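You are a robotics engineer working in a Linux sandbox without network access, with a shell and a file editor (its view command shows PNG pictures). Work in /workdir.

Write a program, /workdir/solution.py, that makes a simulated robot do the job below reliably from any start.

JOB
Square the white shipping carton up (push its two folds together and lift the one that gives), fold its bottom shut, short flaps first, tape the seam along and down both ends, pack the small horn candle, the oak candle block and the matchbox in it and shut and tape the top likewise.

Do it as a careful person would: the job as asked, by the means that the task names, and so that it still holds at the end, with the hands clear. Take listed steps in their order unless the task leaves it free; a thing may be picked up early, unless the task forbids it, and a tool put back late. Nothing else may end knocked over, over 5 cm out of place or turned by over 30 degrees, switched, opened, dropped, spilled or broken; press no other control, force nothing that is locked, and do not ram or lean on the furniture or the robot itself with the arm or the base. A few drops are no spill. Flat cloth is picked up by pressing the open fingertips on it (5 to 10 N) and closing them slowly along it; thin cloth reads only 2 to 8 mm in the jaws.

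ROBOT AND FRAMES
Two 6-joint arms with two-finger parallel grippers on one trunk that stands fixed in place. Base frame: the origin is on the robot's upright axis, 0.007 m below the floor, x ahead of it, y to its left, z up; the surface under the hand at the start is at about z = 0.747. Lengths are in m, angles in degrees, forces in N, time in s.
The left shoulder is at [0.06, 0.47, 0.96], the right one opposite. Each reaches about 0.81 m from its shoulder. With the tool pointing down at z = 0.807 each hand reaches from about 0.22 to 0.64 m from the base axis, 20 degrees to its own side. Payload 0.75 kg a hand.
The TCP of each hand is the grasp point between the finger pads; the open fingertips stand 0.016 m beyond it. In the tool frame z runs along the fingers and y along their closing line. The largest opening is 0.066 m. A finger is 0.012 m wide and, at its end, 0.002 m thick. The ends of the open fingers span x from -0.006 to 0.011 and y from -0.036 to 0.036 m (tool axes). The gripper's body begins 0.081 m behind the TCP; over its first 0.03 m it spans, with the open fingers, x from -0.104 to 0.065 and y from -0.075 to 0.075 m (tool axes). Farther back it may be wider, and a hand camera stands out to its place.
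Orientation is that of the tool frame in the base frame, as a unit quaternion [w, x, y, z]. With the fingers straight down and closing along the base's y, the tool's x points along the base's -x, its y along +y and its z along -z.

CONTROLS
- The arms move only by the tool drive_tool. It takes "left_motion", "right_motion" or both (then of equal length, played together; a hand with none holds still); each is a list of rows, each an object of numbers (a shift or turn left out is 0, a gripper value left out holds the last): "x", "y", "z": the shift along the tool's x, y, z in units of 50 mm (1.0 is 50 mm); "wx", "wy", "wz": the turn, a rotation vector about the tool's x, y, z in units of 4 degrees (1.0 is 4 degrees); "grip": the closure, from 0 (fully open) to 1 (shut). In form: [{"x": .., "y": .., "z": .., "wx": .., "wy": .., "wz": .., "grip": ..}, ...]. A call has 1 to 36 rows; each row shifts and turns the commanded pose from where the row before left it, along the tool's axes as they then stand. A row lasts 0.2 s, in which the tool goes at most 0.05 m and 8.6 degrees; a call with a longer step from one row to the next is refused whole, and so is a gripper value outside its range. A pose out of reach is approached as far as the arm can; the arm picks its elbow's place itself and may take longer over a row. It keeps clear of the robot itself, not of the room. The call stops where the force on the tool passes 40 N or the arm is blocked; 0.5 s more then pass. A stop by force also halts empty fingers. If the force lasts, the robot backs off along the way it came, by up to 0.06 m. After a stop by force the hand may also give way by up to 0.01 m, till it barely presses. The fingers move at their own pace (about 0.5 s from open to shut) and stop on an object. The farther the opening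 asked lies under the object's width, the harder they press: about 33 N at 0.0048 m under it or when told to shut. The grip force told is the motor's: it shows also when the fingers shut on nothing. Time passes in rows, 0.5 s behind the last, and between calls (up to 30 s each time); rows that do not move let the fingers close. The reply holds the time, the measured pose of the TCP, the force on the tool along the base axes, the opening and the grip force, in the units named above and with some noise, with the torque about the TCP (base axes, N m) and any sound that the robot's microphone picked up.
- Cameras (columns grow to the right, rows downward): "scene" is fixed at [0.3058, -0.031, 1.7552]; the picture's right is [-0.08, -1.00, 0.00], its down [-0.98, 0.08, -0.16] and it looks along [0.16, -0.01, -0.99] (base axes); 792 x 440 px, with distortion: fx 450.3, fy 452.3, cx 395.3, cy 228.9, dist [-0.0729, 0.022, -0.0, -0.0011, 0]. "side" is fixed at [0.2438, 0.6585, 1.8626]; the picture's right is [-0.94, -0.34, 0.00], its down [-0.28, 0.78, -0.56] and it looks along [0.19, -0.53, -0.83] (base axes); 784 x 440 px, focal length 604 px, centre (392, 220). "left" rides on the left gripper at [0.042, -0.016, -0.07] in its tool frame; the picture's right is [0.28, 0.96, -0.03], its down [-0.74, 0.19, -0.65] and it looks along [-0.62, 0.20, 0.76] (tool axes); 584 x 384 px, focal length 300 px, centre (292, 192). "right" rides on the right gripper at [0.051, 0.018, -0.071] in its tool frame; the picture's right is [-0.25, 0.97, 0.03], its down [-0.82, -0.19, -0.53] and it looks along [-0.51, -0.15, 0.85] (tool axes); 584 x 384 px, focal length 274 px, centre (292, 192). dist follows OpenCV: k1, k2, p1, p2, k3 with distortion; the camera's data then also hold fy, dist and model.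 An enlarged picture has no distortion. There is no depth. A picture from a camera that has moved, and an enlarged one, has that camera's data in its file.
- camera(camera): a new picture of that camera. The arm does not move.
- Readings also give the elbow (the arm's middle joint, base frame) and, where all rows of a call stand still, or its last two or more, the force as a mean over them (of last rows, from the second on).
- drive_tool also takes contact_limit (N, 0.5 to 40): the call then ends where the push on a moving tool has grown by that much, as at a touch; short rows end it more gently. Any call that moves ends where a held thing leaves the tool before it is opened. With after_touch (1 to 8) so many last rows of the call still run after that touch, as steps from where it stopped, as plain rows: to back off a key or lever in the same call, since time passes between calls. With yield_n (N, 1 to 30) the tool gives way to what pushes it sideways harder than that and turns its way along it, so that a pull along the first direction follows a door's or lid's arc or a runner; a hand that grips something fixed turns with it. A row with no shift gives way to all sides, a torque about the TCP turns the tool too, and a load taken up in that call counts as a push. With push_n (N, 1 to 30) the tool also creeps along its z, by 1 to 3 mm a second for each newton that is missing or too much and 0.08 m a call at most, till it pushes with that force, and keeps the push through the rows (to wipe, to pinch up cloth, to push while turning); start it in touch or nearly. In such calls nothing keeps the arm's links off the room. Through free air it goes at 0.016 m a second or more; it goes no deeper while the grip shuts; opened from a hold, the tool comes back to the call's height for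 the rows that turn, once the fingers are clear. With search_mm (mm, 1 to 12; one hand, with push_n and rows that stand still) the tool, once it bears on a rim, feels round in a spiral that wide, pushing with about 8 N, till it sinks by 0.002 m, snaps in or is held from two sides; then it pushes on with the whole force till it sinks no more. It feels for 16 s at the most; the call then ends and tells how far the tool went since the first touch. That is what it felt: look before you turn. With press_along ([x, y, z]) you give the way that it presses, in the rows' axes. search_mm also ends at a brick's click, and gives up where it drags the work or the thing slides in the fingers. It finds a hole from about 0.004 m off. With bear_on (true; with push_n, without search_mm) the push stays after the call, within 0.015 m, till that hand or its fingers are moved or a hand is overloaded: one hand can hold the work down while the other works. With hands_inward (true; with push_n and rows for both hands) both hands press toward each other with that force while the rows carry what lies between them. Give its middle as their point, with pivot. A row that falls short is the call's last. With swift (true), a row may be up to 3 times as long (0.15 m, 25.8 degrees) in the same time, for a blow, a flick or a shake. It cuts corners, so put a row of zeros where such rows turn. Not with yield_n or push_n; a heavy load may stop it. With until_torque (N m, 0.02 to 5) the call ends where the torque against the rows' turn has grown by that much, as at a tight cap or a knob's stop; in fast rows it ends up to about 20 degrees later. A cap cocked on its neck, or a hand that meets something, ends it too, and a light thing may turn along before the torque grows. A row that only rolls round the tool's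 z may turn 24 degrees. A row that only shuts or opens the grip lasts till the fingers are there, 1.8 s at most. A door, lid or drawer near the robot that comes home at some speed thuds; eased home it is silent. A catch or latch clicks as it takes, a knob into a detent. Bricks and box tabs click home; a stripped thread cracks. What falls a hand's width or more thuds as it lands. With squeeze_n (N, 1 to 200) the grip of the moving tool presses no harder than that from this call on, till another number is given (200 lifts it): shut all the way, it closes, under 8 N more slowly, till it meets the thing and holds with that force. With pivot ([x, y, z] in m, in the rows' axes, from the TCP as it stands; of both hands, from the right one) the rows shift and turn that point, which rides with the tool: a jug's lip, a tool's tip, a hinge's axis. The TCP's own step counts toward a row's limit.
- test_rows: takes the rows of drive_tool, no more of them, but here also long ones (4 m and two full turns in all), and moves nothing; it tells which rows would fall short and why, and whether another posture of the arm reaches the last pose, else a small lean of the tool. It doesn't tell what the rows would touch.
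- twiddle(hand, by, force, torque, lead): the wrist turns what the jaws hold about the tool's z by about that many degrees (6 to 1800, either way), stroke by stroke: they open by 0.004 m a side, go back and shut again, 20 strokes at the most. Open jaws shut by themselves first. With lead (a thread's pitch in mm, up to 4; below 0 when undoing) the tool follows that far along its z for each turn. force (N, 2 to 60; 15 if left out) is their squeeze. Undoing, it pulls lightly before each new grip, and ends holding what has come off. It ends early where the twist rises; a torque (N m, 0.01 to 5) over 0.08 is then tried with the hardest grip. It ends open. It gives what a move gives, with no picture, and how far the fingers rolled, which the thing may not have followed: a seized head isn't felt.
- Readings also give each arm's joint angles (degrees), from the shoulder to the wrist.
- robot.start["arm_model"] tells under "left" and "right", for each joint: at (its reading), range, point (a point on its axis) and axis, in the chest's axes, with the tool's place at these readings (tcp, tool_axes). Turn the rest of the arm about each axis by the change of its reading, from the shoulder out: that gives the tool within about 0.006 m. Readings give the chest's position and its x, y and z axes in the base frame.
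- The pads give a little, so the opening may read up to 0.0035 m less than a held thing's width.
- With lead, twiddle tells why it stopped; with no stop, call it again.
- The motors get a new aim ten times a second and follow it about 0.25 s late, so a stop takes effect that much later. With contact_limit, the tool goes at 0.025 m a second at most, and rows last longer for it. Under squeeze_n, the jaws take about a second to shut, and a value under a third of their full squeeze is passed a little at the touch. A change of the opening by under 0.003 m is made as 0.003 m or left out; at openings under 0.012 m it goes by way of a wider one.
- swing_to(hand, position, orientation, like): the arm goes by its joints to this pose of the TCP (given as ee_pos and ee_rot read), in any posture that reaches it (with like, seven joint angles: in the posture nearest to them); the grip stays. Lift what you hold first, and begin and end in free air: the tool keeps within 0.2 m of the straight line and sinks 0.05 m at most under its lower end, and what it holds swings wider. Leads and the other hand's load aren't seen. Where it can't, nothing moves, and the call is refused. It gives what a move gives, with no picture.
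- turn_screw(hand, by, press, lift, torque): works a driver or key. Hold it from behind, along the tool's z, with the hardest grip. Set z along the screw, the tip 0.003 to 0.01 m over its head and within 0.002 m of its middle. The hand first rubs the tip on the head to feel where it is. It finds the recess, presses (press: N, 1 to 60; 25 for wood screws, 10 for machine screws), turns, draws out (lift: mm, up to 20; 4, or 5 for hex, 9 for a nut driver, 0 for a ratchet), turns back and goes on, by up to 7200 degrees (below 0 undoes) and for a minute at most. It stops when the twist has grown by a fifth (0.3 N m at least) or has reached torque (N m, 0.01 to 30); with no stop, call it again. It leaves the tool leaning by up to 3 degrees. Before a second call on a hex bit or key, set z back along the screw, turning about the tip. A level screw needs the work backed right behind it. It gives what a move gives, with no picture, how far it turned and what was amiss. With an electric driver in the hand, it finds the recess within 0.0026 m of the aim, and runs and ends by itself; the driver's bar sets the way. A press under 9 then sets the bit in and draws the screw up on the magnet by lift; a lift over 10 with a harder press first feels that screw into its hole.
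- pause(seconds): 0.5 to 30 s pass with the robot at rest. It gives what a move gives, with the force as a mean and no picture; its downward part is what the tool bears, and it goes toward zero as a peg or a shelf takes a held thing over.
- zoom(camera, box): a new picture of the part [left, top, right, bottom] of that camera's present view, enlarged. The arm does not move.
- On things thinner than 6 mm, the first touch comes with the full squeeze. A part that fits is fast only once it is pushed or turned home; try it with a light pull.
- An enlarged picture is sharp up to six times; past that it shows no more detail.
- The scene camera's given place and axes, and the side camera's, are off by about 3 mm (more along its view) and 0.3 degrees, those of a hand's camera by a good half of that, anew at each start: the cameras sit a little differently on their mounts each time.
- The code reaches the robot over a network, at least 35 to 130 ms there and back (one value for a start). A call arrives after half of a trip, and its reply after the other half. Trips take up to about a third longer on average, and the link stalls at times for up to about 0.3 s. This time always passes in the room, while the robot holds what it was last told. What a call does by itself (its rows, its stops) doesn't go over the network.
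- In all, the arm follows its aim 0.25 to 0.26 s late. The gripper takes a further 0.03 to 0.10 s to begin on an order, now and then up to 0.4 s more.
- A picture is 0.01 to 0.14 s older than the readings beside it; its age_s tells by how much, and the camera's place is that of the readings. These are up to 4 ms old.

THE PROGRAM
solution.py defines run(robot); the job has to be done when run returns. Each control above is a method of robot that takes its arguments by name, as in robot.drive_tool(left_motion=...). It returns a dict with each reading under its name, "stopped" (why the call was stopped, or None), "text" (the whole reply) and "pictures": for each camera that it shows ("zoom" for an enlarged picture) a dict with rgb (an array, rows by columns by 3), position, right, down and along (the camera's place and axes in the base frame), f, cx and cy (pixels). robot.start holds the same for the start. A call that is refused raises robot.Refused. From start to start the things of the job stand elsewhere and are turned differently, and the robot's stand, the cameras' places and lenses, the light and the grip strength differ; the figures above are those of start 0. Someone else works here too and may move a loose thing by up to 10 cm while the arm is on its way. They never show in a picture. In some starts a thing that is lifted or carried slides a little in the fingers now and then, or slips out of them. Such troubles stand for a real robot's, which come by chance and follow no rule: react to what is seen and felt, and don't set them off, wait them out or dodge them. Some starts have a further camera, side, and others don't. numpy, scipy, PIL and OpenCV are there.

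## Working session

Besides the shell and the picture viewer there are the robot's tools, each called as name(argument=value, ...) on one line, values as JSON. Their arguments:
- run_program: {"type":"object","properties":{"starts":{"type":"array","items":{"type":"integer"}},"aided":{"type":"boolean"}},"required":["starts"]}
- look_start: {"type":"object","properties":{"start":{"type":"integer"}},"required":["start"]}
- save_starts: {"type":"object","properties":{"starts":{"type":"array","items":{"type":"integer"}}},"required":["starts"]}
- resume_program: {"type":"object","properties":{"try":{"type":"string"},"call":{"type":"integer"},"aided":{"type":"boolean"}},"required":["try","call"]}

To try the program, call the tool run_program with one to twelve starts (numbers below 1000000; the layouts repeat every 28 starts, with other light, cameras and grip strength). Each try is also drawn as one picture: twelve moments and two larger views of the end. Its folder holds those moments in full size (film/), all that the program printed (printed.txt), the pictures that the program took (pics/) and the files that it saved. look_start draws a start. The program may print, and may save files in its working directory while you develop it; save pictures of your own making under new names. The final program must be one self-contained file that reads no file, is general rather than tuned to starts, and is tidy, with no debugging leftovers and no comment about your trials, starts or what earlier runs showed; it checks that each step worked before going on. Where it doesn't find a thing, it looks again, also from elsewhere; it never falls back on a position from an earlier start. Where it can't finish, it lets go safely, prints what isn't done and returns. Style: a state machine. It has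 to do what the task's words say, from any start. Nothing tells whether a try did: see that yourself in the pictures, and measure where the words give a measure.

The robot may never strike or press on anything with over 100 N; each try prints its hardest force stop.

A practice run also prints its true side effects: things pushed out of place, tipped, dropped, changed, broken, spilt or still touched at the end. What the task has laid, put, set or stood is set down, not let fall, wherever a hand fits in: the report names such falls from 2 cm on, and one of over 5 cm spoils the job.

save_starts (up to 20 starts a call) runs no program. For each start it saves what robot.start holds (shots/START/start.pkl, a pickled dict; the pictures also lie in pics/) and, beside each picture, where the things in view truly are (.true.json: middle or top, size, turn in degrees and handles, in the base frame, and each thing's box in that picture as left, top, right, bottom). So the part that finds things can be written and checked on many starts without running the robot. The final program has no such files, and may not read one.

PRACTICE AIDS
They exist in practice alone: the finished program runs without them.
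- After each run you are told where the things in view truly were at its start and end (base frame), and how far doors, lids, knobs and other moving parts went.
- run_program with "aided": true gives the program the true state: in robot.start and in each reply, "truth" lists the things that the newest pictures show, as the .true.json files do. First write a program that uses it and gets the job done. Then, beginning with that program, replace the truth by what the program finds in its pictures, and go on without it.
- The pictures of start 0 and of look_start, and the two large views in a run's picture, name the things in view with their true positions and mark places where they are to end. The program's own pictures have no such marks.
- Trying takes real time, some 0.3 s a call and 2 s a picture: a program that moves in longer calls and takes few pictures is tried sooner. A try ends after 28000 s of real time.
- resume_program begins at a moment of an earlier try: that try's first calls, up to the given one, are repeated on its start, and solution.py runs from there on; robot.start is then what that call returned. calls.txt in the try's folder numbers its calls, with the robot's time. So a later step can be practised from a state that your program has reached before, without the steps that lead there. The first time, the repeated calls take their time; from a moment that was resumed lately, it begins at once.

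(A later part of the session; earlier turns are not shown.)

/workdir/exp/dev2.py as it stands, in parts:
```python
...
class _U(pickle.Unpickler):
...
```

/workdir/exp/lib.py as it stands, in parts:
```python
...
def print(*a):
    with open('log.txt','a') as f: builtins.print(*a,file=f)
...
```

```bash
cd /workdir; cut -c1-190 runs/090_start343/log.txt | grep -v '  see ' | tail -70
```

```text
0 t0 take_stock
58 t77 flat [ 388 -158  745] y-64 th2 [0 0 0 0 0 0 0 0] off [-1  2  0] table 0.7387 ['scene', 'side']
58 t77 clear
79 t126 clear
99 t154 clear
119 t184 clear
119 t184 align
141 t220 align
141 t220 open_up
164 t278 stand_up
189 t313 square
212 t352 fold_short
231 t400 fold_long
270 t477 tape
STOPPED 287 499.8 stopped in row 6 (right hand): the held thing left the tool; the commanded pose is now the measured one
289 t501 TROUBLE stopped in row 6 (right hand): the held thing left the tool; the commanded pose is now the measured one ['take_gun', 'pick', 'move', 'play', 'play', 'play']
289 t501 recover
315 t530 tape
339 t589  gun seen [1 0 4] roller [ 1 -2  0] [[-1, 0, -1], [0, 0, -2]]
353 t616 TROUBLE the tape does not take ['lay']
353 t616 recover
373 t647 tape
400 t685  gun seen [0 0 3] roller [ 0 -2 -2] [[-1, 0, -1], [1, -1, -2]]
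413 t711 TROUBLE the tape does not take ['lay']
413 t711 recover
434 t743 tape
STOPPED 452 765.9 stopped in row 7 (right hand): the held thing left the tool; the commanded pose is now the measured one
454 t768 TROUBLE stopped in row 7 (right hand): the held thing left the tool; the commanded pose is now the measured one ['take_gun', 'pick', 'move', 'play', 'play', 'play']
454 t768 recover
480 t796 tape
504 t853  gun seen [2 0 4] roller [ 1 -1 -1] [[-2, 0, -1], [0, -1, -2]]
515 t877 TROUBLE the tape does not take ['lay']
515 t877 recover
536 t910 tape
560 t946  gun seen [0 1 3] roller [ 0 -1 -1] [[-2, 0, -1], [0, -1, -2]]
  ! 571 heard: rip
  ! 575 heard: rip, snap, rip
  ! 585 heard: rip, rip, snap
591 t1024 TROUBLE the tape does not take ['lay']
591 t1024 recover
613 t1059  NOT TAPED
613 t1059 give_up
619 t1070 END
```

```bash
cd /workdir && cat tools/picsat.py; sed -n 340,356p runs/090_start343/calls.txt | cut -c1-260; ls runs/090_start343 | head -40; cat exp/dev2.py | head -70
```

```text
"""picsat.py RUN call...: the pictures of these calls of a clean run -> v/a.jpg"""
import sys,glob
from PIL import Image,ImageDraw
run=sys.argv[1]; calls=[l.split() for l in open(f'/workdir/runs/{run}/calls.txt')]
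pc=[int(c[0]) for c in calls if c[-1] in('camera','zoom')]
fs=sorted([f for f in glob.glob(f'/workdir/runs/{run}/pics/*.png') if not f.split('/')[-1].startswith('000')],key=lambda f:int(f.split('/')[-1].split('_')[0]))
print(len(pc),len(fs)); ids=[int(a) for a in sys.argv[2:]]; w,h=440,260
W=Image.new('RGB',(4*w,h*((len(ids)+3)//4)))
    f=fs[pc.index(i)]; im=Image.open(f).convert('RGB').resize((w,h)); ImageDraw.Draw(im).text((4,4),f'{i} '+f.split('/')[-1],fill='yellow'); W.paste(im,(k%4*w,k//4*h))
W.save('/workdir/v/a.jpg',quality=88)
340 591.5 s drive_tool
341 592.6 s pause
342 592.7 s camera
343 592.8 s zoom
344 593.0 s zoom
345 594.6 s drive_tool
346 595.4 s drive_tool
347 596.2 s drive_tool
348 597.8 s drive_tool
349 602.0 s drive_tool
350 602.8 s drive_tool
351 606.0 s drive_tool
352 610.6 s drive_tool
353 615.8 s drive_tool
354 616.9 s swing_to
355 617.7 s swing_to
356 619.3 s drive_tool
calls.txt
film
film.png
guns.pkl
log.txt
pics
printed.txt
rec.pkl
sights.pkl
solution.py
state_119_align_183.7.pkl
state_119_clear_183.7.pkl
state_141_align_220.5.pkl
state_141_open_up_220.5.pkl
state_164_stand_up_278.1.pkl
state_189_square_312.6.pkl
state_212_fold_short_351.8.pkl
state_231_fold_long_399.7.pkl
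state_270_tape_477.4.pkl
state_289_recover_501.4.pkl
state_315_tape_529.6.pkl
state_353_recover_615.8.pkl
state_373_tape_647.4.pkl
state_413_recover_710.7.pkl
state_434_tape_742.9.pkl
state_454_recover_767.5.pkl
state_480_tape_796.2.pkl
state_515_recover_877.4.pkl
state_536_tape_910.1.pkl
state_58_clear_76.9.pkl
state_591_recover_1024.0.pkl
state_613_give_up_1059.1.pkl
state_79_clear_125.5.pkl
state_99_clear_153.8.pkl
tapes.pkl
things.pkl

import pickle, json, builtins, glob, copy, time, os, io, traceback
from scipy.optimize import least_squares
np.set_printoptions(precision=4, suppress=True, linewidth=220)
def log(*a):
    with open('log.txt','a') as f: builtins.print(*a,file=f)
class _P(pickle.Pickler):
    def persistent_id(s,o):
        if isinstance(o,type) and globals().get(o.__name__) is o: return o.__name__
        if isinstance(o,Rec): return 'ROBOT'
class _U(pickle.Unpickler):
    def persistent_load(s,n): return globals().get(n)
def dump(o,name):
    with open(name,'ab') as f: _P(f).dump(o)
def loadall(name):
    o=[]
    with open(name,'rb') as f:
        while 1:
            try: o.append(_U(f).load())
            except EOFError: return o
def unpack(r):
    return dict(r,pictures={n:dict(p,rgb=cv2.imdecode(p['rgb'],1)) for n,p in r['pictures'].items()})
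class Rec:
    """records every call; keeps the newest truth"""
    def __init__(s,robot):
        s.robot=robot; s.start=robot.start; s.Refused=robot.Refused; s.truth={}; s.clock=0; s.n=0; s.note('start',{},robot.start)
    def note(s,name,kw,r):
        s.clock=r.get('clock',s.clock)
        for t in r.get('truth') or []: s.truth[t['name'].replace('white shipping carton','').strip() or 'c']=dict(t,at=s.n)
        if name in('drive_tool','swing_to'): s.moved=s.n
        if r.get('stopped') and 'contact_limit' not in kw: log('STOPPED',s.n,s.clock,r['stopped'][:130])
        ex=[l for l in r['text'].split('\n') if l.strip() and not l.startswith(('left_','right_','chest','clock','stop','taken')) and 'joints allow' not in l and 'cx and cy' not in l]
        if ex and name!='start': log('  !',s.n,' | '.join(ex)[:200])
        if not isinstance(s.robot,Replay):
            dump((name,{k:v for k,v in kw.items() if 'motion' not in k},dict(r,pictures={n:dict(p,rgb=cv2.imencode('.png',np.asarray(p['rgb']),[16,1])[1]) for n,p in (r.get('pictures') or {}).items()})),'rec.pkl')
    def __getattr__(s,name):
        if name=='moved': return 0
        if name.startswith('__'): raise AttributeError(name)
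        def call(**kw):
            try: r=getattr(s.robot,name)(**kw)
            except s.Refused as e: log('  REFUSED',name,str(e)[:260],np.round(kw.get('like',[])).tolist()); raise
            s.n+=1; s.note(name,kw,r); return r
        return call
class Replay:
    replay=True
    class Refused(Exception): pass
    def __init__(s,folder,at=1): s.L=loadall(folder+'/rec.pkl'); s.start=unpack(s.L[0][2]); s.i=at
    def __getattr__(s,name):
        def call(**kw):
            n,_,r=s.L[s.i]; assert n==name,(s.i,n,name); s.i+=1; return unpack(r)
        return call
WN=['front','right','back','left']
def truecarton(rec,guess):
    T={n:t for n,t in rec.truth.items() if t['at']>rec.moved}
    names=['c','right wall','back wall','left wall']+[f'{w} {e} flap' for e in('bottom','top') for w in WN]
    if sum(n in T for n in names)<3: return None
    folds=guess.folds.copy(); th=guess.corner
    for i,n in enumerate(names):
        if n in T and i>3: folds.flat[i-4]=T[n]['now']
        elif n in T and i: th=180-T[n]['now'] if i==2 else T[n]['now']
    mk=lambda x: Carton(guess.centre+x[:3],exp_rot(x[3:])@guess.R,th,folds)
    def res(x):
        C=mk(x); B=C.boxes; return np.concatenate([B[i].centre-T[n]['centre'] for i,n in enumerate(names) if n in T]+[C.flap((i-4)%4,(i-4)//4).hinge-T[n]['pivot'] for i,n in enumerate(names) if n in T and i>3]+[x[3:]*1e-4])
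    return mk(least_squares(res,np.zeros(6)).x)
def cs(C): return f"{(C.centre*1e3).round().astype(int)} y{bearing(C.R[:,0]):.0f} th{C.corner:.0f} {C.folds.round().astype(int).ravel()}"

def _gs(s): return dict(s.__dict__,rgb=cv2.imencode('.png',s.rgb,[16,1])[1],free=cv2.imencode('.png',s.free.astype(np.uint8))[1])
def _ss(s,d):
    s.__dict__.update(d); s.rgb=cv2.imdecode(s.rgb,1); s.free=cv2.imdecode(s.free,0).astype(np.float32)
View.__getstate__=_gs; View.__setstate__=_ss
```

```bash
cd /workdir && cat src/40_body.py
```

```text
# ---------------------------------------------------------------- moving

PLATFORM = Box(vec(-0.33, 0, 0.33), np.eye(3), vec(0.5, 1, 0.5))
CLUTTER = 0.075   # nothing that lies on the table is higher
OUTSIDE = -0.56   # the right arm does not swing out beyond its shoulder
BACK = 0.67       # tall things stand at the back of the table


def blend(a, b, t):
    """The way point at the fraction t from a to b; b's point `at` goes straight."""
    R = a.R @ exp_rot(log_rot(a.R.T @ b.R) * t)
    point = (a.p + a.R @ b.at) * (1 - t) + (b.p + b.R @ b.at) * t
    return placed(point, R, b.opening, a.force * (1 - t) + b.force * t, b.at)


def part(runs, first, last=None):
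    return {arm: run[first:last] for arm, run in runs.items()}


def closure(opening):
    return float(np.clip(1 - opening / OPEN, 0, 1))


class Body:
    """Turns way points into rows and plays them."""

    def __init__(self, robot):
        self.robot = robot
        self.left, self.right = self.arms = Arm('left'), Arm('right')
        self.table = 0.742   # a first guess at its height, till the cameras have measured it
        self.carton, self.heard = None, ''
        self.take(robot.start)
        for arm in self.arms:
            arm.stand()

    def other(self, arm):
        return self.right if arm is self.left else self.left

    def take(self, reply):
        if 'left_ee_pos' in reply:
            for arm in self.arms:
                arm.take(reply)
        return reply

    def wait(self, seconds):
        self.take(self.robot.pause(seconds=seconds))

    def swing(self, arm, q):
        """Goes to a posture close by, by the joints; tells whether the robot did so."""
        p, R = arm.aim(q, ZERO, TIP)
        x, y, z, w = Rotation.from_matrix(R).as_quat()
        try:
            self.take(self.robot.swing_to(
                hand=arm.name, position=p.tolist(), orientation=[float(v) for v in (w, x, y, z)],
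                like=np.insert(np.degrees(q), 2, 0).tolist()))
        except self.robot.Refused:
            return False
        arm.command = p, R
        return True

    def anchor(self, arm):
        """Gives the arm a commanded pose that is known exactly."""
        arm.stand()
        if not self.swing(arm, arm.q):
            arm.command = arm.read_pose

    def move(self, ways, speed=0.14, spin=30, rest=0, **options):
        """Takes the arms in `ways` through their way points, in step with each other."""
        ways = {arm: w if isinstance(w, list) else [w] for arm, w in ways.items()}
        steps = {arm: [(arm.q, arm.way)] for arm in ways}
        for i in range(max(map(len, ways.values()))):
            legs = {arm: (steps[arm][-1][1], w[min(i, len(w) - 1)]) for arm, w in ways.items()}
            seconds = max(max(norm(b.p - a.p) / speed, norm(b.p - a.p + (b.R - a.R) @ b.at) / speed,
                              angle_between(a.R, b.R) / spin, norm(b.force - a.force) / 20)
                          for a, b in legs.values())
            count = max(1, int(np.ceil(seconds / 0.2 - 0.05)))
            for arm, (a, b) in legs.items():
                for k in range(count):
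                    way = blend(a, b, (k + 1) / count)
                    q = arm.solve(way, steps[arm][-1][0])
                    if q is None or abs(q[4]) > 0.3 and np.abs(q - steps[arm][-1][0]).max() > 1.6:
                        raise Trouble('the %s hand cannot reach %s' % (arm.name, np.round(way.p, 3)))
                    steps[arm].append((q, way))
        self.play({arm: s[1:] + s[-1:] * rest for arm, s in steps.items()}, **options)
        for arm in ways:
            arm.q = arm.solve(arm.way, arm.read)

    def sweep(self, arm, path, opening):
        """Takes the arm through a list of postures."""
        steps, last = [], arm.q
        pace = 1 if arm.grip is None else 0.6
        for a, b in zip([arm.q] + path, path):
            count = int(np.degrees(np.abs(b - a).max()) * 2) + 1
            for k in range(1, count + 1):
                q = a + (b - a) * k / count
                (p, R), (p0, R0) = arm.true_pose(q), arm.true_pose(last)
                if k == count or max(norm(p - p0) / 0.03, angle_between(R, R0) / 6.3, max(abs(q - last)) / 0.16) > pace:
                    steps.append((q, Way(p, R, opening)))
                    last = q
        self.follow(arm, steps)

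    def wring(self, arm, run):
        """Turns the wrist over into the posture for a run, while the point `at` goes straight to where that begins."""
        path, at = arm.plan(run)[1], run[0].at
        if not path:
            raise Trouble('the work is out of reach')
        steps, q = [], arm.q
        for t in np.linspace(0, 1, 8 + int(np.abs(path[0] - arm.q).max() / 0.15))[1:]:
            target = blend(arm.way, run[0], min(1, 3 * t))
            q = np.r_[q[:3], (arm.q + (path[0] - arm.q) * t)[3:]]
            for _ in range(4):
                p, R = arm.true_pose(q)
                point, (joints, axes) = p + R @ at, arm.chain(q)[2:]
                q[:3] += np.linalg.solve(np.cross(axes[:3], point - joints[:3]).T, target.p + target.R @ at - point)
            steps.append((q, Way(*arm.true_pose(q), at=at)))
            if angle_between(R, target.R) > 75:
                raise Trouble('the wrist cannot be turned over in place')
        self.follow(arm, steps)

    def follow(self, arm, steps):
        """Plays steps in free air, and swings by the joints over those with a straight wrist."""
        skipped = []
        for straight, group in itertools.groupby(steps, lambda step: abs(step[0][4]) < 0.1 and step is not steps[-1]):
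            group = list(group)
            if straight:
                skipped = group
                continue
            if skipped and not self.swing(arm, group[0][0]):
                for q, _ in skipped + group[:1]:
                    self.swing(arm, q)
            self.play({arm: group})
        if np.abs(arm.read - arm.q).max() > 0.6:
            self.anchor(arm)
            raise Trouble('the %s arm took another posture' % arm.name)

    def play(self, steps, **options):
        """Plays (posture, way point) steps."""
        rows = {arm: [] for arm in steps}
        for i in range(len(next(iter(steps.values())))):
            aims = {arm: arm.aim(s[i][0], s[i][1].force, s[i][1].at) for arm, s in steps.items()}
            parts = 1 + int(max(max(norm(p - arm.command[0]) / 0.049, angle_between(R, arm.command[1]) / 8.5)
                                for arm, (p, R) in aims.items()))
            for arm, (p, R) in aims.items():
                p0, R0 = arm.command
                spin = log_rot(R0.T @ R) / parts
                arm.command, arm.way = (p, R), steps[arm][i][1]
                for k in range(parts):
                    shift = (R0 @ exp_rot(spin * k)).T @ (p - p0) / parts
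                    values = np.r_[shift / 0.05, np.degrees(spin) / 4].tolist()
                    row = dict(zip(('x', 'y', 'z', 'wx', 'wy', 'wz'), values))
                    if arm.way.opening is not None:
                        row['grip'] = closure(arm.way.opening)
                    rows[arm].append(row)
        self.heard = ''
        for first in range(0, len(next(iter(rows.values()))), 36):
            motions = {arm.name + '_motion': r[first:first + 36] for arm, r in rows.items()}
            reply = self.take(self.robot.drive_tool(**motions, **options))
            self.heard += reply['text'].partition('heard:')[2].split('\n')[0]
            if reply['stopped'] or 'out of reach' in reply['text']:
                for arm in self.arms:
                    self.anchor(arm)
                raise Trouble(reply['stopped'] or 'a pose was out of reach')

    def settle(self, *arms, within=0.0015):
        """Takes out what the free arms still lie off their way points."""
        for _ in range(2):
            off = [arm for arm in arms if norm(arm.point(arm.way.at) - arm.way.p - arm.way.R @ arm.way.at) > within]
            if not off:
                return
            for arm in off:
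                arm.bias = np.clip(arm.bias + 0.8 * (arm.read - arm.q), -0.02, 0.02)
                arm.q = arm.read
            self.move({arm: arm.way for arm in off})

    def jaws(self, opening, *arms, **options):
        self.move({arm: arm.way._replace(opening=opening) for arm in arms}, rest=1, **options)

    def slack(self, arm, q):
        """The room that a posture has to spare toward each thing that a travelling arm keeps off."""
        other, balls = self.other(arm), arm.balls(q)
        return vec(box_gap(balls[7:], [PLATFORM]) - 0.015,
                   np.min(balls[:, 2] - balls[:, 3]) - self.table - CLUTTER,
                   np.min(balls[:, 1] - balls[:, 3]) - OUTSIDE,
                   BACK - np.max(balls[:, 0] + balls[:, 3]),
                   box_gap(balls, self.carton and self.carton.boxes) - 0.025,
                   ball_gap(balls, other.balls(other.q)) - 0.03,
                   ball_gap(balls[:10], balls[14:]) - 0.005)

    def route(self, arm, goal):
        """Postures by which the arm gets to the posture `goal` without touching anything."""
        ends = [(arm.balls(q), self.slack(arm, q)) for q in (arm.q, goal)]

        def clear(q):
            balls = arm.balls(q)
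            needed = np.min([slack + 0.12 * np.abs(balls - end).max() for end, slack in ends], axis=0)
            return np.all(self.slack(arm, q) > np.minimum(needed, 0) - 0.004)

        def length(*path):
            return sum(np.abs(arm.balls(a) - arm.balls(b)).max() + 0.05 * norm(a - b) for a, b in zip(path, path[1:]))

        def passable(*path):
            return all(clear(a + (b - a) * t) for a, b in zip(path, path[1:])
                       for t in np.linspace(0, 1, int(length(a, b) / 0.02) + 3)[1:-1])

        if passable(arm.q, goal):
            return [goal]
        dice = np.random.default_rng(0)
        trees, routes = ([[arm.q]], [[goal]]), []
        for attempt in range(600):
            a, b = (tree[dice.integers(len(tree))][-1] for tree in trees)
            near = a + (b - a) * np.clip(dice.uniform(-0.4, 1.4), 0, 1)
            p, R = arm.true_pose(near)
            spread = min(0.05 + attempt / 500, 0.15)
            via = arm.solve(Way(p + (dice.normal(size=3) * 0.7 + Z * 0.7 - R[:, 2] * 0.5) * spread,
                                exp_rot(dice.normal(size=3) * spread * 2.5) @ R), near)
            if via is None or not clear(via):
                continue
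            links = []
            for tree in trees:
                nearest = tree[:1] + sorted(tree[1:], key=lambda path: norm(path[-1] - via))[:3]
                link = next((path + [via] for path in nearest if passable(path[-1], via)), None)
                if link:
                    tree.append(link)
                    links.append(link)
            if len(links) == 2:
                routes.append(links[0] + links[1][-2::-1])
            if len(routes) > 5 - attempt / 15 and routes:
                return min(routes, key=lambda path: length(*path))[1:]
        raise Trouble('the %s arm finds no free way' % arm.name)

    def travel(self, arm, goal, opening=None):
        arm.bias = np.zeros(6)
        self.sweep(arm, self.route(arm, goal), opening)

    def retire(self, arm):
        self.travel(arm, arm.postures(Way(vec(0.4, -0.4 * arm.sign, 1.02), leaning(X, 15)))[0])

    def reach(self, runs):
        """Takes the arms through free air to where their runs begin, in postures that suit the whole runs."""
        paths = {arm: arm.plan(run)[1] for arm, run in runs.items()}
        if not all(paths.values()):
            raise Trouble('the work is out of reach')

        def gap(arm):
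            other = self.other(arm)
            return min(ball_gap(arm.balls(q), other.balls(other.q)) for q in paths[arm][:1 if other in runs else None])

        order = sorted(runs, key=gap, reverse=True)
        if gap(order[0]) < 0.06 and not self.other(order[0]).busy:
            self.retire(self.other(order[0]))
        for arm in order:
            self.travel(arm, paths[arm][0], runs[arm][0].opening)
```

```bash
cd /workdir && cat tools/env.py | head -30; cat > tools/rec.py <<'E'
exec(open('/workdir/tools/env.py').read())
import sys
run=sys.argv[1]; rs=[tuple(map(int,a.split('-'))) for a in sys.argv[2:]]
with open(f'/workdir/runs/{run}/rec.pkl','rb') as f:
    i=0
    while 1:
        try: n,k,r=_U(f).load()
        except EOFError: break
        if any(a<=i<=b for a,b in rs) and n not in('camera','zoom','pause'):
            print(i,n[:5],round(r['clock'],1),'R',(np.array(r['right_ee_pos'])*1e3).round().astype(int),np.round(r['right_ft_force']).astype(int),np.round(r['right_ft_torque'],1),r['right_width'],r['right_gripper_force'],'L',(np.array(r['left_ee_pos'])*1e3).round().astype(int),np.round(r['left_ft_force']).astype(int),r['text'].partition('heard:')[2].split('\n')[0])
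        i+=1
E
python3 tools/rec.py 090_start343 345-353 406-413 566-591
```

```text
import builtins,glob,pickle,sys,time,os,json
for _f in sorted(glob.glob('/workdir/src/*.py')): exec(compile(open(_f).read(),_f,'exec'))
np.set_printoptions(precision=4,suppress=True,linewidth=200)
def draw(v,shapes,scale=1,tag='',crop=None):
    im=cv2.resize(np.ascontiguousarray(v.rgb[...,::-1]),None,fx=scale,fy=scale,interpolation=cv2.INTER_CUBIC); v.place()
    for c in cv2.findContours(cv2.resize((v.free<.5).astype(np.uint8),im.shape[1::-1]),0,2)[0]: cv2.polylines(im,[c],1,(255,0,255),1)
    for s,col in zip(shapes,[(0,255,0),(0,255,255),(255,255,0),(0,0,255),(255,0,0)]*3):
        st=s.outline(v.eye); ok=s.visible(st,v.eye)
        for p in v.project(st[ok])[:,::2].reshape(-1,2): cv2.circle(im,tuple(((p+.5)*scale-.5).round().astype(int).tolist()),0 if scale<1.4 else 1,col,-1)
    if crop:
        c=(v.project(shapes[0].centre)+.5)*scale; im=cv2.getRectSubPix(im,(crop,crop),tuple(np.clip(c,0,3000).tolist()))
    cv2.putText(im,tag,(2,12),0,.45,(0,255,255)); return im
def mont(ims,cols,size=None,out='/workdir/v/a.jpg'):
    size=size or ims[0].shape[1::-1]; ims=[cv2.resize(i,size,interpolation=cv2.INTER_AREA) for i in ims]; ims+=[ims[0]*0]*(-len(ims)%cols)
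    cv2.imwrite(out,np.vstack([np.hstack(ims[i:i+cols]) for i in range(0,len(ims),cols)]),[1,93])
exec(compile(open('/workdir/exp/dev2.py').read(),'/workdir/exp/dev2.py','exec')); log=print
LAY=pickle.load(open('/workdir/shots/lay.pkl','rb'))
def start(s): return type('R',(),dict(start=pickle.load(open(f'/workdir/shots/{s}/start.pkl','rb'))))
def rect(v,O,e1,e2,r1,r2,res,dots=True):
    g1,g2=np.meshgrid(np.arange(r1[0],r1[1],res),np.arange(r2[0],r2[1],res)); v.place()
    im=np.ascontiguousarray(sample(v.rgb,v.project(O+g1[...,None]*e1+g2[...,None]*e2))[...,::-1])
    for a in range(int(np.ceil(r1[0]*100)),int(r1[1]*100)+1):
        for b in range(int(np.ceil(r2[0]*100)),int(r2[1]*100)+1):
            if dots: cv2.circle(im,(round((a/100-r1[0])/res),round((b/100-r2[0])/res)),3 if a==b==0 else 1 if a%5==b%5==0 else 0,(255,255,0),-1)
    return im
def survey(s,run='044'): return loadall(glob.glob(f'/workdir/runs/{run}_start{s}/survey.pkl')[0])[0]
def truth0(s):
    T={t['name']:t for t in LAY[s%28]['things']}
    if os.path.exists('/workdir/shots/more.pkl'): T=dict(pickle.load(open('/workdir/shots/more.pkl','rb')).get(s%28,{}),**T)
    return T
345 drive 594.6 R [ 544 -204 1170] [17  5  2] [-0.1 -0.3 -0. ] 0.0219 19.9 L [383 -55 975] [ 1 -1  5] 
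346 drive 595.4 R [ 544 -204 1170] [16  4  0] [-0.2 -0.3 -0.1] 0.0219 19.9 L [383 -54 972] [  6 -10   1] 
347 drive 596.2 R [ 544 -204 1170] [17  4  1] [-0.2 -0.2 -0. ] 0.0219 20.3 L [382 -53 974] [  7 -11   0] 
348 drive 597.8 R [ 544 -204 1170] [16  3  0] [-0.2 -0.2 -0.1] 0.0219 19.8 L [379 -54 936] [ 0 -4 24] 
349 drive 602.0 R [ 637 -284  958] [-8  0 -1] [-0.2 -0.1 -0.1] 0.0219 19.8 L [379 -54 936] [ 0 -4 23] 
350 drive 602.8 R [ 638 -283  962] [13  0 -7] [-0.2 -0.1  0.1] 0.0219 20.3 L [379 -54 936] [ 1 -3 23] 
351 drive 606.0 R [ 637 -285 1010] [-17  -1  -6] [ 0.1 -0.1  0. ] 0.0222 20.9 L [379 -54 936] [ 0 -1 22] 
352 drive 610.6 R [ 638 -285 1011] [-19   0  -6] [ 0.  -0.3 -0.1] 0.0222 21.2 L [379 -54 936] [ 1 -2 22] 
353 drive 615.8 R [ 638 -285 1011] [-19   0  -6] [ 0.  -0.2 -0.1] 0.0226 20.9 L [379 -55 936] [ 0 -2 22] 
406 drive 690.0 R [ 542 -204 1170] [-12  -4 -11] [ 0.1 -0.2  0. ] 0.0219 20.7 L [380 -59 976] [ 1 -1  4] 
407 drive 690.9 R [ 542 -204 1170] [-12  -4 -10] [ 0.  -0.2 -0. ] 0.0219 21.2 L [379 -58 972] [  8 -15   1] 
408 drive 691.7 R [ 542 -204 1170] [-12  -4 -10] [ 0.1 -0.2 -0. ] 0.0219 21.6 L [380 -56 974] [  7 -13   0] 
409 drive 693.3 R [ 542 -204 1170] [-12  -4  -9] [ 0.1 -0.2  0. ] 0.0219 20.8 L [380 -55 936] [ 0 -1 24] 
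410 drive 697.5 R [ 635 -283  960] [2 0 0] [-0.2  0.   0.1] 0.0219 21.4 L [380 -55 936] [-6  5 21] 
411 drive 701.1 R [ 636 -285 1008] [-19  -1  -4] [ 0.  -0.2 -0. ] 0.0222 21.0 L [380 -55 937] [-5  6 21] 
412 drive 705.7 R [ 636 -285 1008] [-18   0  -5] [ 0.  -0.2 -0.1] 0.0222 20.9 L [380 -55 937] [-3  5 20] 
413 drive 710.7 R [ 635 -283 1008] [-18   0  -4] [ 0.1 -0.   0. ] 0.0222 21.0 L [380 -55 937] [-4  5 21] 
566 drive 951.4 R [ 539 -202 1169] [-14  -4 -11] [ 0.1 -0.1  0. ] 0.0219 20.8 L [377 -47 975] [ 3 -2  4] 
567 drive 952.2 R [ 539 -202 1169] [-13  -4 -11] [ 0.1 -0.1 -0. ] 0.0219 20.4 L [377 -46 974] [1 0 3] 
568 drive 953.8 R [ 539 -202 1169] [-13  -5 -10] [ 0.1 -0.1  0. ] 0.0219 20.7 L [378 -46 936] [ 1 -3 22] 
569 drive 958.0 R [ 631 -279  960] [2 0 1] [-0.2 -0.  -0. ] 0.0219 20.5 L [377 -46 936] [ 1 -3 20] 
570 drive 961.6 R [ 631 -282 1007] [-18  -1  -6] [ 0.  -0.3 -0. ] 0.0222 21.2 L [377 -46 936] [ 1 -3 21] 
571 drive 966.2 R [ 630 -282 1008] [-18  -1  -5] [ 0.  -0.2 -0.1] 0.0222 21.8 L [377 -47 936] [ 2 -3 21]  rip
572 drive 969.4 R [ 518 -178 1123] [14  6 -1] [-0.   0.1  0.1] 0.0222 21.0 L [377 -47 936] [ 2 -3 21] 
573 drive 970.2 R [ 520 -183 1121] [12  6  0] [ 0.2  0.1 -0.1] 0.0222 20.9 L [377 -47 936] [ 1 -2 21] 
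574 drive 971.0 R [ 521 -183 1121] [11  4 -2] [ 0.   0.  -0.1] 0.0222 21.6 L [377 -47 936] [ 1 -2 20] 
575 drive 976.4 R [ 457 -126 1124] [  1   2 -10] [ 0.1 -0.2  0. ] 0.0222 21.0 L [377 -47 936] [ 1 -3 21]  rip, snap, rip
576 drive 979.4 R [ 457 -126 1125] [  1   0 -10] [ 0.2 -0.2  0. ] 0.0222 21.2 L [354 -27 977] [  7 -11  -1] 
577 drive 983.5 R [ 457 -126 1125] [  0   0 -11] [ 0.2 -0.1  0. ] 0.0222 20.8 L [ 438  -15 1026] [-16  11  -2] 
578 drive 986.1 R [ 457 -126 1125] [  0   0 -10] [ 0.1 -0.1  0. ] 0.0222 20.7 L [440 -16 943] [ 9 -6 21] 
579 drive 988.8 R [ 413 -175 1122] [ 9  5 -2] [0.  0.2 0.1] 0.0222 21.5 L [440 -16 943] [ 9 -5 20] 
580 swing 990.0 R [ 395 -165 1120] [ 9  7 -3] [0.1 0.2 0.1] 0.0222 20.6 L [440 -16 943] [ 9 -7 21] 
581 drive 993.0 R [ 420  -99 1126] [ -8  -8 -10] [ 0.2  0.  -0. ] 0.0222 20.8 L [440 -16 943] [ 9 -7 20] 
582 drive 994.0 R [ 424 -102 1117] [0 3 1] [ 0.   0.2 -0.2] 0.0222 21.4 L [440 -16 943] [ 9 -6 20] 
583 drive 994.8 R [ 425 -102 1120] [-6 -8 -9] [ 0.1 -0.   0.1] 0.0222 21.1 L [440 -16 943] [ 9 -6 20] 
584 drive 995.6 R [ 423 -101 1118] [4 4 0] [0.2 0.2 0. ] 0.0222 21.0 L [440 -16 943] [ 9 -7 19] 
585 drive 1003.0 R [ 302    9 1113] [ 0  0 -9] [ 0.3  0.  -0. ] 0.022 20.9 L [440 -16 943] [ 9 -6 21]  rip, rip, snap
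586 drive 1007.0 R [177 118 956] [  3 -19  -3] [0.4 0.5 0. ] 0.022 20.4 L [440 -16 943] [ 7 -7 20] 
587 drive 1008.0 R [179 117 957] [  1 -18  -2] [0.5 0.2 0.1] 0.0222 21.1 L [440 -16 943] [ 8 -6 21] 
588 drive 1008.8 R [184 116 954] [ -3  22 -10] [ 0.5  0.2 -0.1] 0.0228 20.9 L [440 -16 943] [ 8 -6 20] 
589 drive 1013.2 R [186 114 991] [  2 -19  -3] [ 0.4 -0.  -0.1] 0.0253 20.8 L [440 -16 943] [ 8 -6 21] 
590 drive 1018.4 R [186 115 991] [  3 -18  -3] [0.5 0.  0.2] 0.0251 21.1 L [440 -16 943] [ 8 -6 21] 
591 drive 1024.0 R [188 114 990] [  2 -18  -4] [ 0.4 -0.   0. ] 0.0264 20.8 L [440 -16 943] [ 7 -5 21] 
```

View /workdir/runs/090_start343/film.png

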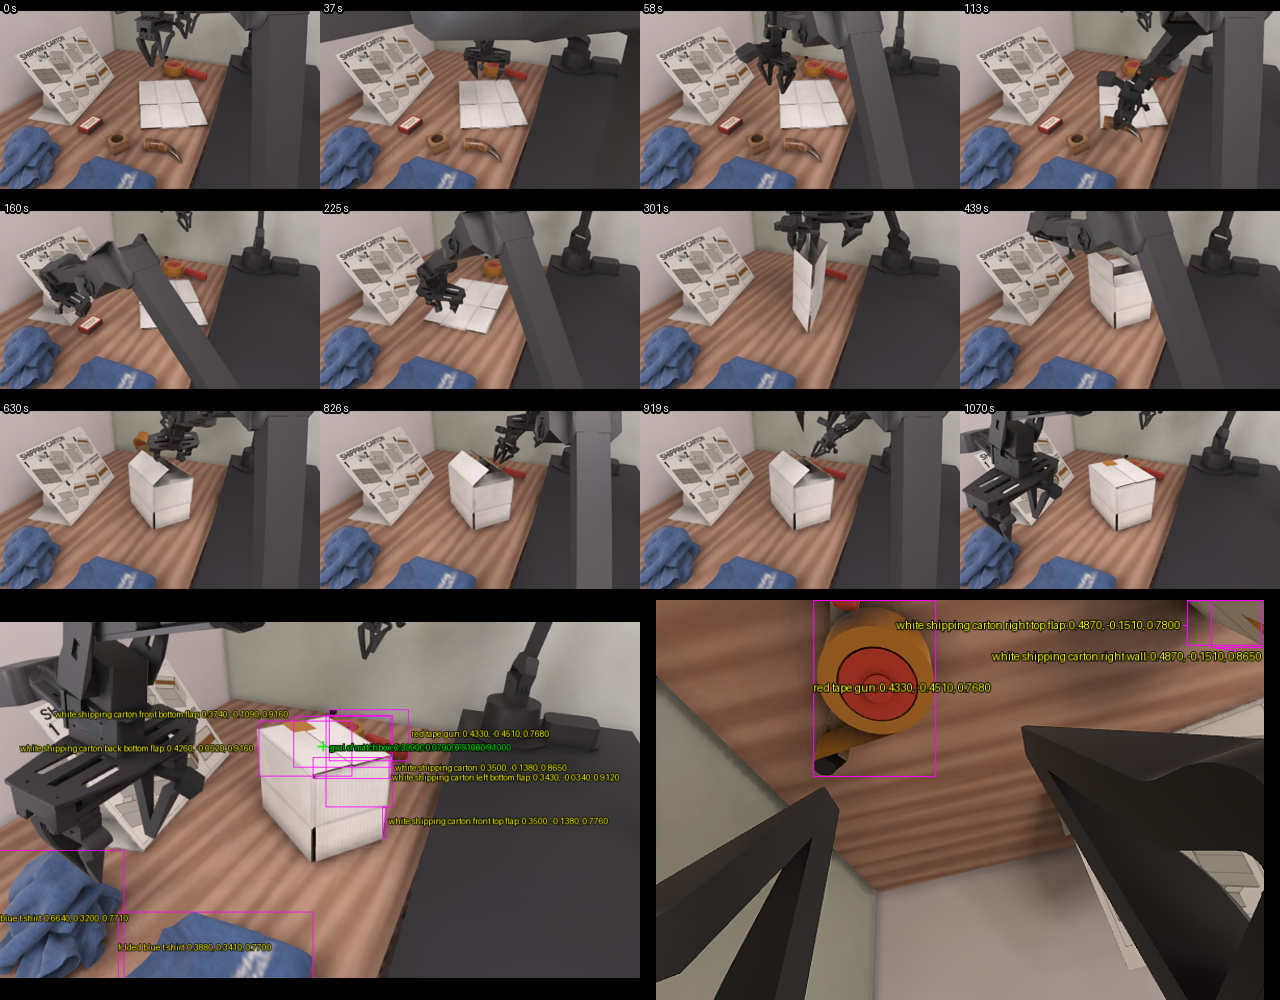

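```bash
cd /workdir && ls runs/*/rec.pkl | wc -l; cat > tools/gripstat.py <<'E'
exec(open('/workdir/tools/env.py').read())
rows=[]
for fn in sorted(glob.glob('/workdir/runs/*/rec.pkl')):
    R=[];L=[];snd=[]
    with open(fn,'rb') as f:
        while 1:
            try: n,k,r=_U(f).load()
            except Exception: break
            if 'right_width' in r and .018<r['right_width']<.028 and r['right_gripper_force']>14: R.append((r['right_gripper_force'],r['right_width']))
    if len(R)>20:
        lg=open(fn.replace('rec.pkl','log.txt')).read(); R=np.array(R)
        rows.append((round(np.median(R[:,0]),1),fn.split('/')[-2],R[:,1].max(),lg.count('not take'),lg.count('NOT TAPED'),lg.count('  TAPED')))
for r in sorted(rows): print(*r)
E
python3 tools/gripstat.py | awk '{printf "%s | ", $0} END {print ""}'
```

```text
64
20.9 090_start343 0.0264 4 1 0 | 23.0 073_start228 0.022 0 0 0 | 23.0 090_start22 0.0225 0 0 2 | 23.9 045_start14 0.0221 0 0 0 | 24.8 050_start115 0.0272 0 0 0 | 24.9 049_start115 0.0235 0 0 0 | 26.0 090_start20 0.0227 0 0 1 | 27.9 045_start40 0.0228 0 0 0 | 29.0 090_start7 0.0225 0 0 2 | 31.9 045_start13 0.0219 0 0 0 | 32.0 048_start114 0.0224 0 0 0 | 32.0 090_start13 0.0231 0 1 1 | 32.8 045_start33 0.0218 0 0 0 | 32.8 045_start42 0.0219 0 0 0 | 32.8 045_start5 0.022 0 0 0 | 33.0 090_start2 0.0221 0 0 1 | 33.0 090_start9 0.0232 0 0 2 | 
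```

```bash
cd /workdir && cat src/10_motion.py
```

```text
# ---------------------------------------------------------------- the arms

UPPER_ARM, FOREARM, HAND_LENGTH, ELBOW_CRANK = 0.3059, 0.3, 0.1997, np.radians(11.25)
TRUNK_LEAN = 0.5
JOINT_LIMITS = np.radians([[-170, 170], [-100, 67], [22, 174], [-170, 170], [-101, 122], [-171, 171]])
EASY_RANGE = np.radians([[-165, 165], [-95, 64], [38, 170], [-165, 165], [-98, 119], [-166, 166]])
STIFFNESS = vec(82, 230, 280, 60, 120, 33)                     # N m per radian
SAG = np.radians([0, 0.15, 0.19, 0.8, 0.45, 1.0])              # per N m of the arm's weight
DEAD_BAND = np.radians([0.23, 0.03, 0.24, 0.12, 0.07, 0.26])   # what friction holds back
LOAD_BAND = np.radians([0, 0.092, 0.05, 0.04, 0.04, 0.1])      # and per N m on the joint
OPEN = 0.066
DOWN, UP = (1,), (-1,)   # the two ways that the wrist can bend to give a pose
TIP = vec(0.004, 0, 0.016)
# How far the joints' zeros, the shoulder's place and lean and the hand camera's place may be off.
ARM_ERRORS = np.r_[np.radians([0.8, 0.8, 0.8, 3, 1.2, 2.5]), [0.003] * 3, np.radians([0.3, 0.3]), [0.002] * 3]
# Which of an arm's balls belong together.
FINGER_PARTS = [slice(14, 24), slice(24, 34)]
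ARM_PARTS = [slice(0, 7), slice(7, 14), slice(34, 48), slice(48, 53), slice(53, 58)]
RAIL_CORNERS = np.array(list(itertools.product((-0.025, 0.017), (-0.075, 0.075), (-0.098, -0.072), [0.002])))
WRIST_MOTOR = np.array([(-0.025, y, 0.013, 0.033) for y in (-0.018, 0.018)])

# A pose of the TCP, with the jaws' opening, the force to press with at the point `at` and how the wrist is to bend.
Way = namedtuple('Way', 'p R opening force at bends', defaults=(None, ZERO, TIP, DOWN + UP))


def placed(point, R, opening=None, force=ZERO, at=TIP):
    """The way point that brings the point `at` of the tool to `point`."""
    return Way(point - R @ at, R, opening, force, at)


def swung(way, pivot, axis, degrees, step=ZERO):
    Q = turn(axis, degrees)
    return way._replace(p=pivot + Q @ (way.p - pivot) + step, R=Q @ way.R)


def backed(way, distance, step=ZERO):
    """The way point drawn back along the fingers, pressing on nothing."""
    return way._replace(p=way.p - way.R[:, 2] * distance + step, force=ZERO)


def ease(q):
    """How many degrees the joints stay from their limits, from a stretched elbow and from a straight wrist."""
    return float(np.degrees(min(np.minimum(q - EASY_RANGE[:, 0], EASY_RANGE[:, 1] - q).min(), abs(q[4]) - 0.17)))


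def rot_y(a):
    c, s = np.cos(a), np.sin(a)
    return np.array([[c, 0, s], [0, 1, 0], [-s, 0, c]])


def rot_z(a):
    c, s = np.cos(a), np.sin(a)
    return np.array([[c, -s, 0], [s, c, 0], [0, 0, 1]])


@lru_cache(maxsize=64)
def hand_balls(opening):
    """Balls (x, y, z, radius in the tool frame) that fill the gripper."""
    finger = [(5, 1, 12, 5), (4, 4, 1, 8), (-4, 7, -14, 9), (8, 7, -14, 9), (-12, 10, -30, 11), (9, 10, -30, 11),
              (-19, 12, -45, 12), (15, 12, -45, 12), (-12, 14, -62, 12), (8, 14, -62, 12)]
    balls = [(x, side * (y + 500 * opening), z, r) for side in (-1, 1) for x, y, z, r in finger]
    balls += [(x, y, -85, 15) for x in (-12, 4) for y in (-63, -42, 42, 63)]
    balls += [(x, y, -85, 15) for x in (-22, 15) for y in (-20, 0, 20)]
    balls += [(x, y, z, 18) for x, z in ((-78, -118), (-97, -110)) for y in (-11, 11)]
    balls += [(-55, 0, -120, 15), (53, -16, -80, 14), (53, 16, -80, 14), (-10, 0, -115, 32), (0, 0, -155, 36),
              (0, 0, -200, 40)]
    return np.array(balls) / 1000


class Arm:
    """Kinematics of one arm, as its motors read it and as the cameras find it."""

    def __init__(self, name):
        self.name = name
        self.sign = -1 if name == 'left' else 1
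        self.shoulder = vec(0.06, -0.47 * self.sign, 0.96)
        self.error = np.zeros(len(ARM_ERRORS))
        self.bias = np.zeros(6)
        self.direction = np.zeros(6)
        self.grip = None    # the thing that it carries, in the tool frame
        self.busy = False   # it must stay where it is
        self.read = self.q = self.command = self.way = None
        self.width = self.squeeze = 0.0

    @property
    def error(self):
        return self._error

    @error.setter
    def error(self, values):
        self._error = values
        self.offsets, self.shift, lean, self.eye_error = np.split(values, [6, 9, 11])
        self.lean = exp_rot(np.r_[lean, 0]) @ turn(Y, TRUNK_LEAN)

    def chain(self, q):
        """TCP, tool axes, joint points and joint axes of the ideal arm."""
        s = self.sign
        base = rot_z(s * q[0])
        elbow = self.shoulder + base @ rot_y(q[1] + ELBOW_CRANK)[:, 2] * UPPER_ARM
        fore = base @ rot_y(q[1] + q[2])
        wrist = elbow + fore[:, 2] * FOREARM
        rolled = fore @ rot_z(s * q[3])
        R = rolled @ rot_y(q[4]) @ rot_z(s * q[5])
        points = np.array([self.shoulder, self.shoulder, elbow, wrist, wrist, wrist])
        axes = np.array([Z * s, base[:, 1], base[:, 1], fore[:, 2] * s, rolled[:, 1], R[:, 2] * s])
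        return wrist + R[:, 2] * HAND_LENGTH, R, points, axes

    def true_pose(self, q):
        p, R = self.chain(q + self.offsets)[:2]
        return self.shoulder + self.shift + self.lean @ (p - self.shoulder), self.lean @ R

    def pose(self):
        return self.true_pose(self.read)

    def point(self, at=TIP):
        p, R = self.pose()
        return p + R @ at

    def postures(self, way):
        """The joint readings that give a true pose: with the wrist bent down, and with it bent up."""
        s = self.sign
        R = self.lean.T @ way.R
        w = self.lean.T @ (way.p - self.shoulder - self.shift) - R[:, 2] * HAND_LENGTH
        d = norm(w)
        if not 0.1 < d < UPPER_ARM + FOREARM:
            return []
        waist = np.arctan2(w[1], w[0])
        lift = (np.arctan2(np.hypot(w[0], w[1]), w[2]) - ELBOW_CRANK
                - np.arccos((UPPER_ARM ** 2 + d * d - FOREARM ** 2) / (2 * UPPER_ARM * d)))
        bend = np.pi + ELBOW_CRANK - np.arccos(
            (UPPER_ARM ** 2 + FOREARM ** 2 - d * d) / (2 * UPPER_ARM * FOREARM))
        M = (rot_z(waist) @ rot_y(lift + bend)).T @ R
        pitch = np.arccos(np.clip(M[2, 2], -1, 1))
        both = [vec(s * waist, lift, bend, s * np.arctan2(k * M[1, 2], k * M[0, 2]), k * pitch,
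                    s * np.arctan2(k * M[2, 1], -k * M[2, 0])) - self.offsets for k in way.bends]
        return [q for q in both if np.all(q > JOINT_LIMITS[:, 0]) and np.all(q < JOINT_LIMITS[:, 1])]

    def solve(self, way, near):
        return min(self.postures(way), key=lambda q: abs(q[3] - near[3]), default=None)

    def plan(self, ways):
        """The ease of a run of way points and its postures, with the wrist bent down where that is easy."""
        plans = [(-90, [])]
        for q in self.postures(ways[0]):
            path = [q]
            for way in ways[1:]:
                q = self.solve(way, q)
                if q is None:
                    break
                path.append(q)
            else:
                whirl = np.degrees(np.abs(np.diff(path, axis=0)[:, 3::2]).max(initial=0))
                plans.append((min(*map(ease, path), 65 - whirl), path))
        return max(plans, key=lambda plan: min(plan[0], 6))

    def balls(self, q, opening=None):
        """Balls that fill the arm, and last what it holds, in the base frame."""
        p, R, points, _ = self.chain(q + self.offsets)
        local = hand_balls(self.width if opening is None else opening)
        if self.grip is not None:
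            local = np.vstack([local, self.grip.balls])
        t = np.linspace(0, 0.85, 7)[:, None]
        links = points[2] + np.vstack([(points[0] - points[2]) * t[::-1], (points[3] - points[2]) * t])
        centres = (np.vstack([links, p + local[:, :3] @ R.T]) - self.shoulder) @ self.lean.T
        return np.c_[centres + self.shoulder + self.shift, np.r_[np.full(14, 0.04), local[:, 3]]]

    def ideal_hand(self, q):
        """Balls that fill the gripper to its corners and the wrist's motor, where the robot takes them to be."""
        p, R, points, axes = self.chain(q)
        local = np.vstack([hand_balls(OPEN), RAIL_CORNERS])
        motor = points[3] + WRIST_MOTOR[:, :3] @ frame(R[:, 2], y=axes[4]).T
        return np.c_[np.vstack([p + local[:, :3] @ R.T, motor]), np.r_[local[:, 3], WRIST_MOTOR[:, 3]]]

    def give(self, q, force, at):
        """How far the soft joints lag behind their command under weight and force."""
        p, R, points, axes = self.chain(q)

        def torque(point, f):
            return np.sum(axes * np.cross(point - points, f), axis=1)

        elbow, wrist = points[2], points[3]
        weight = (torque(self.shoulder * 0.35 + elbow * 0.65, -7.85 * Z) * vec(1, 1, 0, 0, 0, 0)
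                  + torque(elbow * 0.4 + wrist * 0.6, -6.87 * Z) * vec(1, 1, 1, 0, 0, 0)
                  + torque(wrist + R @ vec(-0.01, 0, 0.085), -7.85 * Z))
        outer = torque(p + R @ at, -force)
        if self.grip is not None:
            outer += torque(p + R @ self.grip.at(self.grip.balance), -Z * self.grip.weight)
        friction = (DEAD_BAND + LOAD_BAND * np.abs(weight + outer)) * self.direction
        return SAG * weight + outer / STIFFNESS - friction

    def aim(self, q, force, at):
        """The pose to command so that the joints come to rest at q."""
        self.direction = np.clip(self.direction + (q - self.q) / np.radians(0.12), -1, 1)
        self.q = q
        return self.chain(q - self.give(q, force, at) - self.bias)[:2]

    def take(self, reply):
        """Notes the readings; the TCP's finer reading refines those of the joints."""
        self.read = np.radians(np.delete(reply[self.name + '_joint angles'], 2))
        w, x, y, z = reply[self.name + '_ee_rot']
        self.read_pose = vec(*reply[self.name + '_ee_pos']), Rotation.from_quat([x, y, z, w]).as_matrix()
        p, _, points, axes = self.chain(self.read)
        jacobian = np.cross(axes, p - points).T
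        self.read = self.read + jacobian.T @ np.linalg.solve(
            jacobian @ jacobian.T + 0.01 * np.eye(3), self.read_pose[0] - p)
        self.width = reply[self.name + '_width']
        self.squeeze = reply[self.name + '_gripper_force']

    def stand(self):
        """Plan on from where the arm really is."""
        self.q = self.read
        self.way = Way(*self.pose())

    def shifted(self, step=ZERO, opening=None, force=ZERO):
        return Way(self.way.p + step, self.way.R, opening, force, self.way.at)
```

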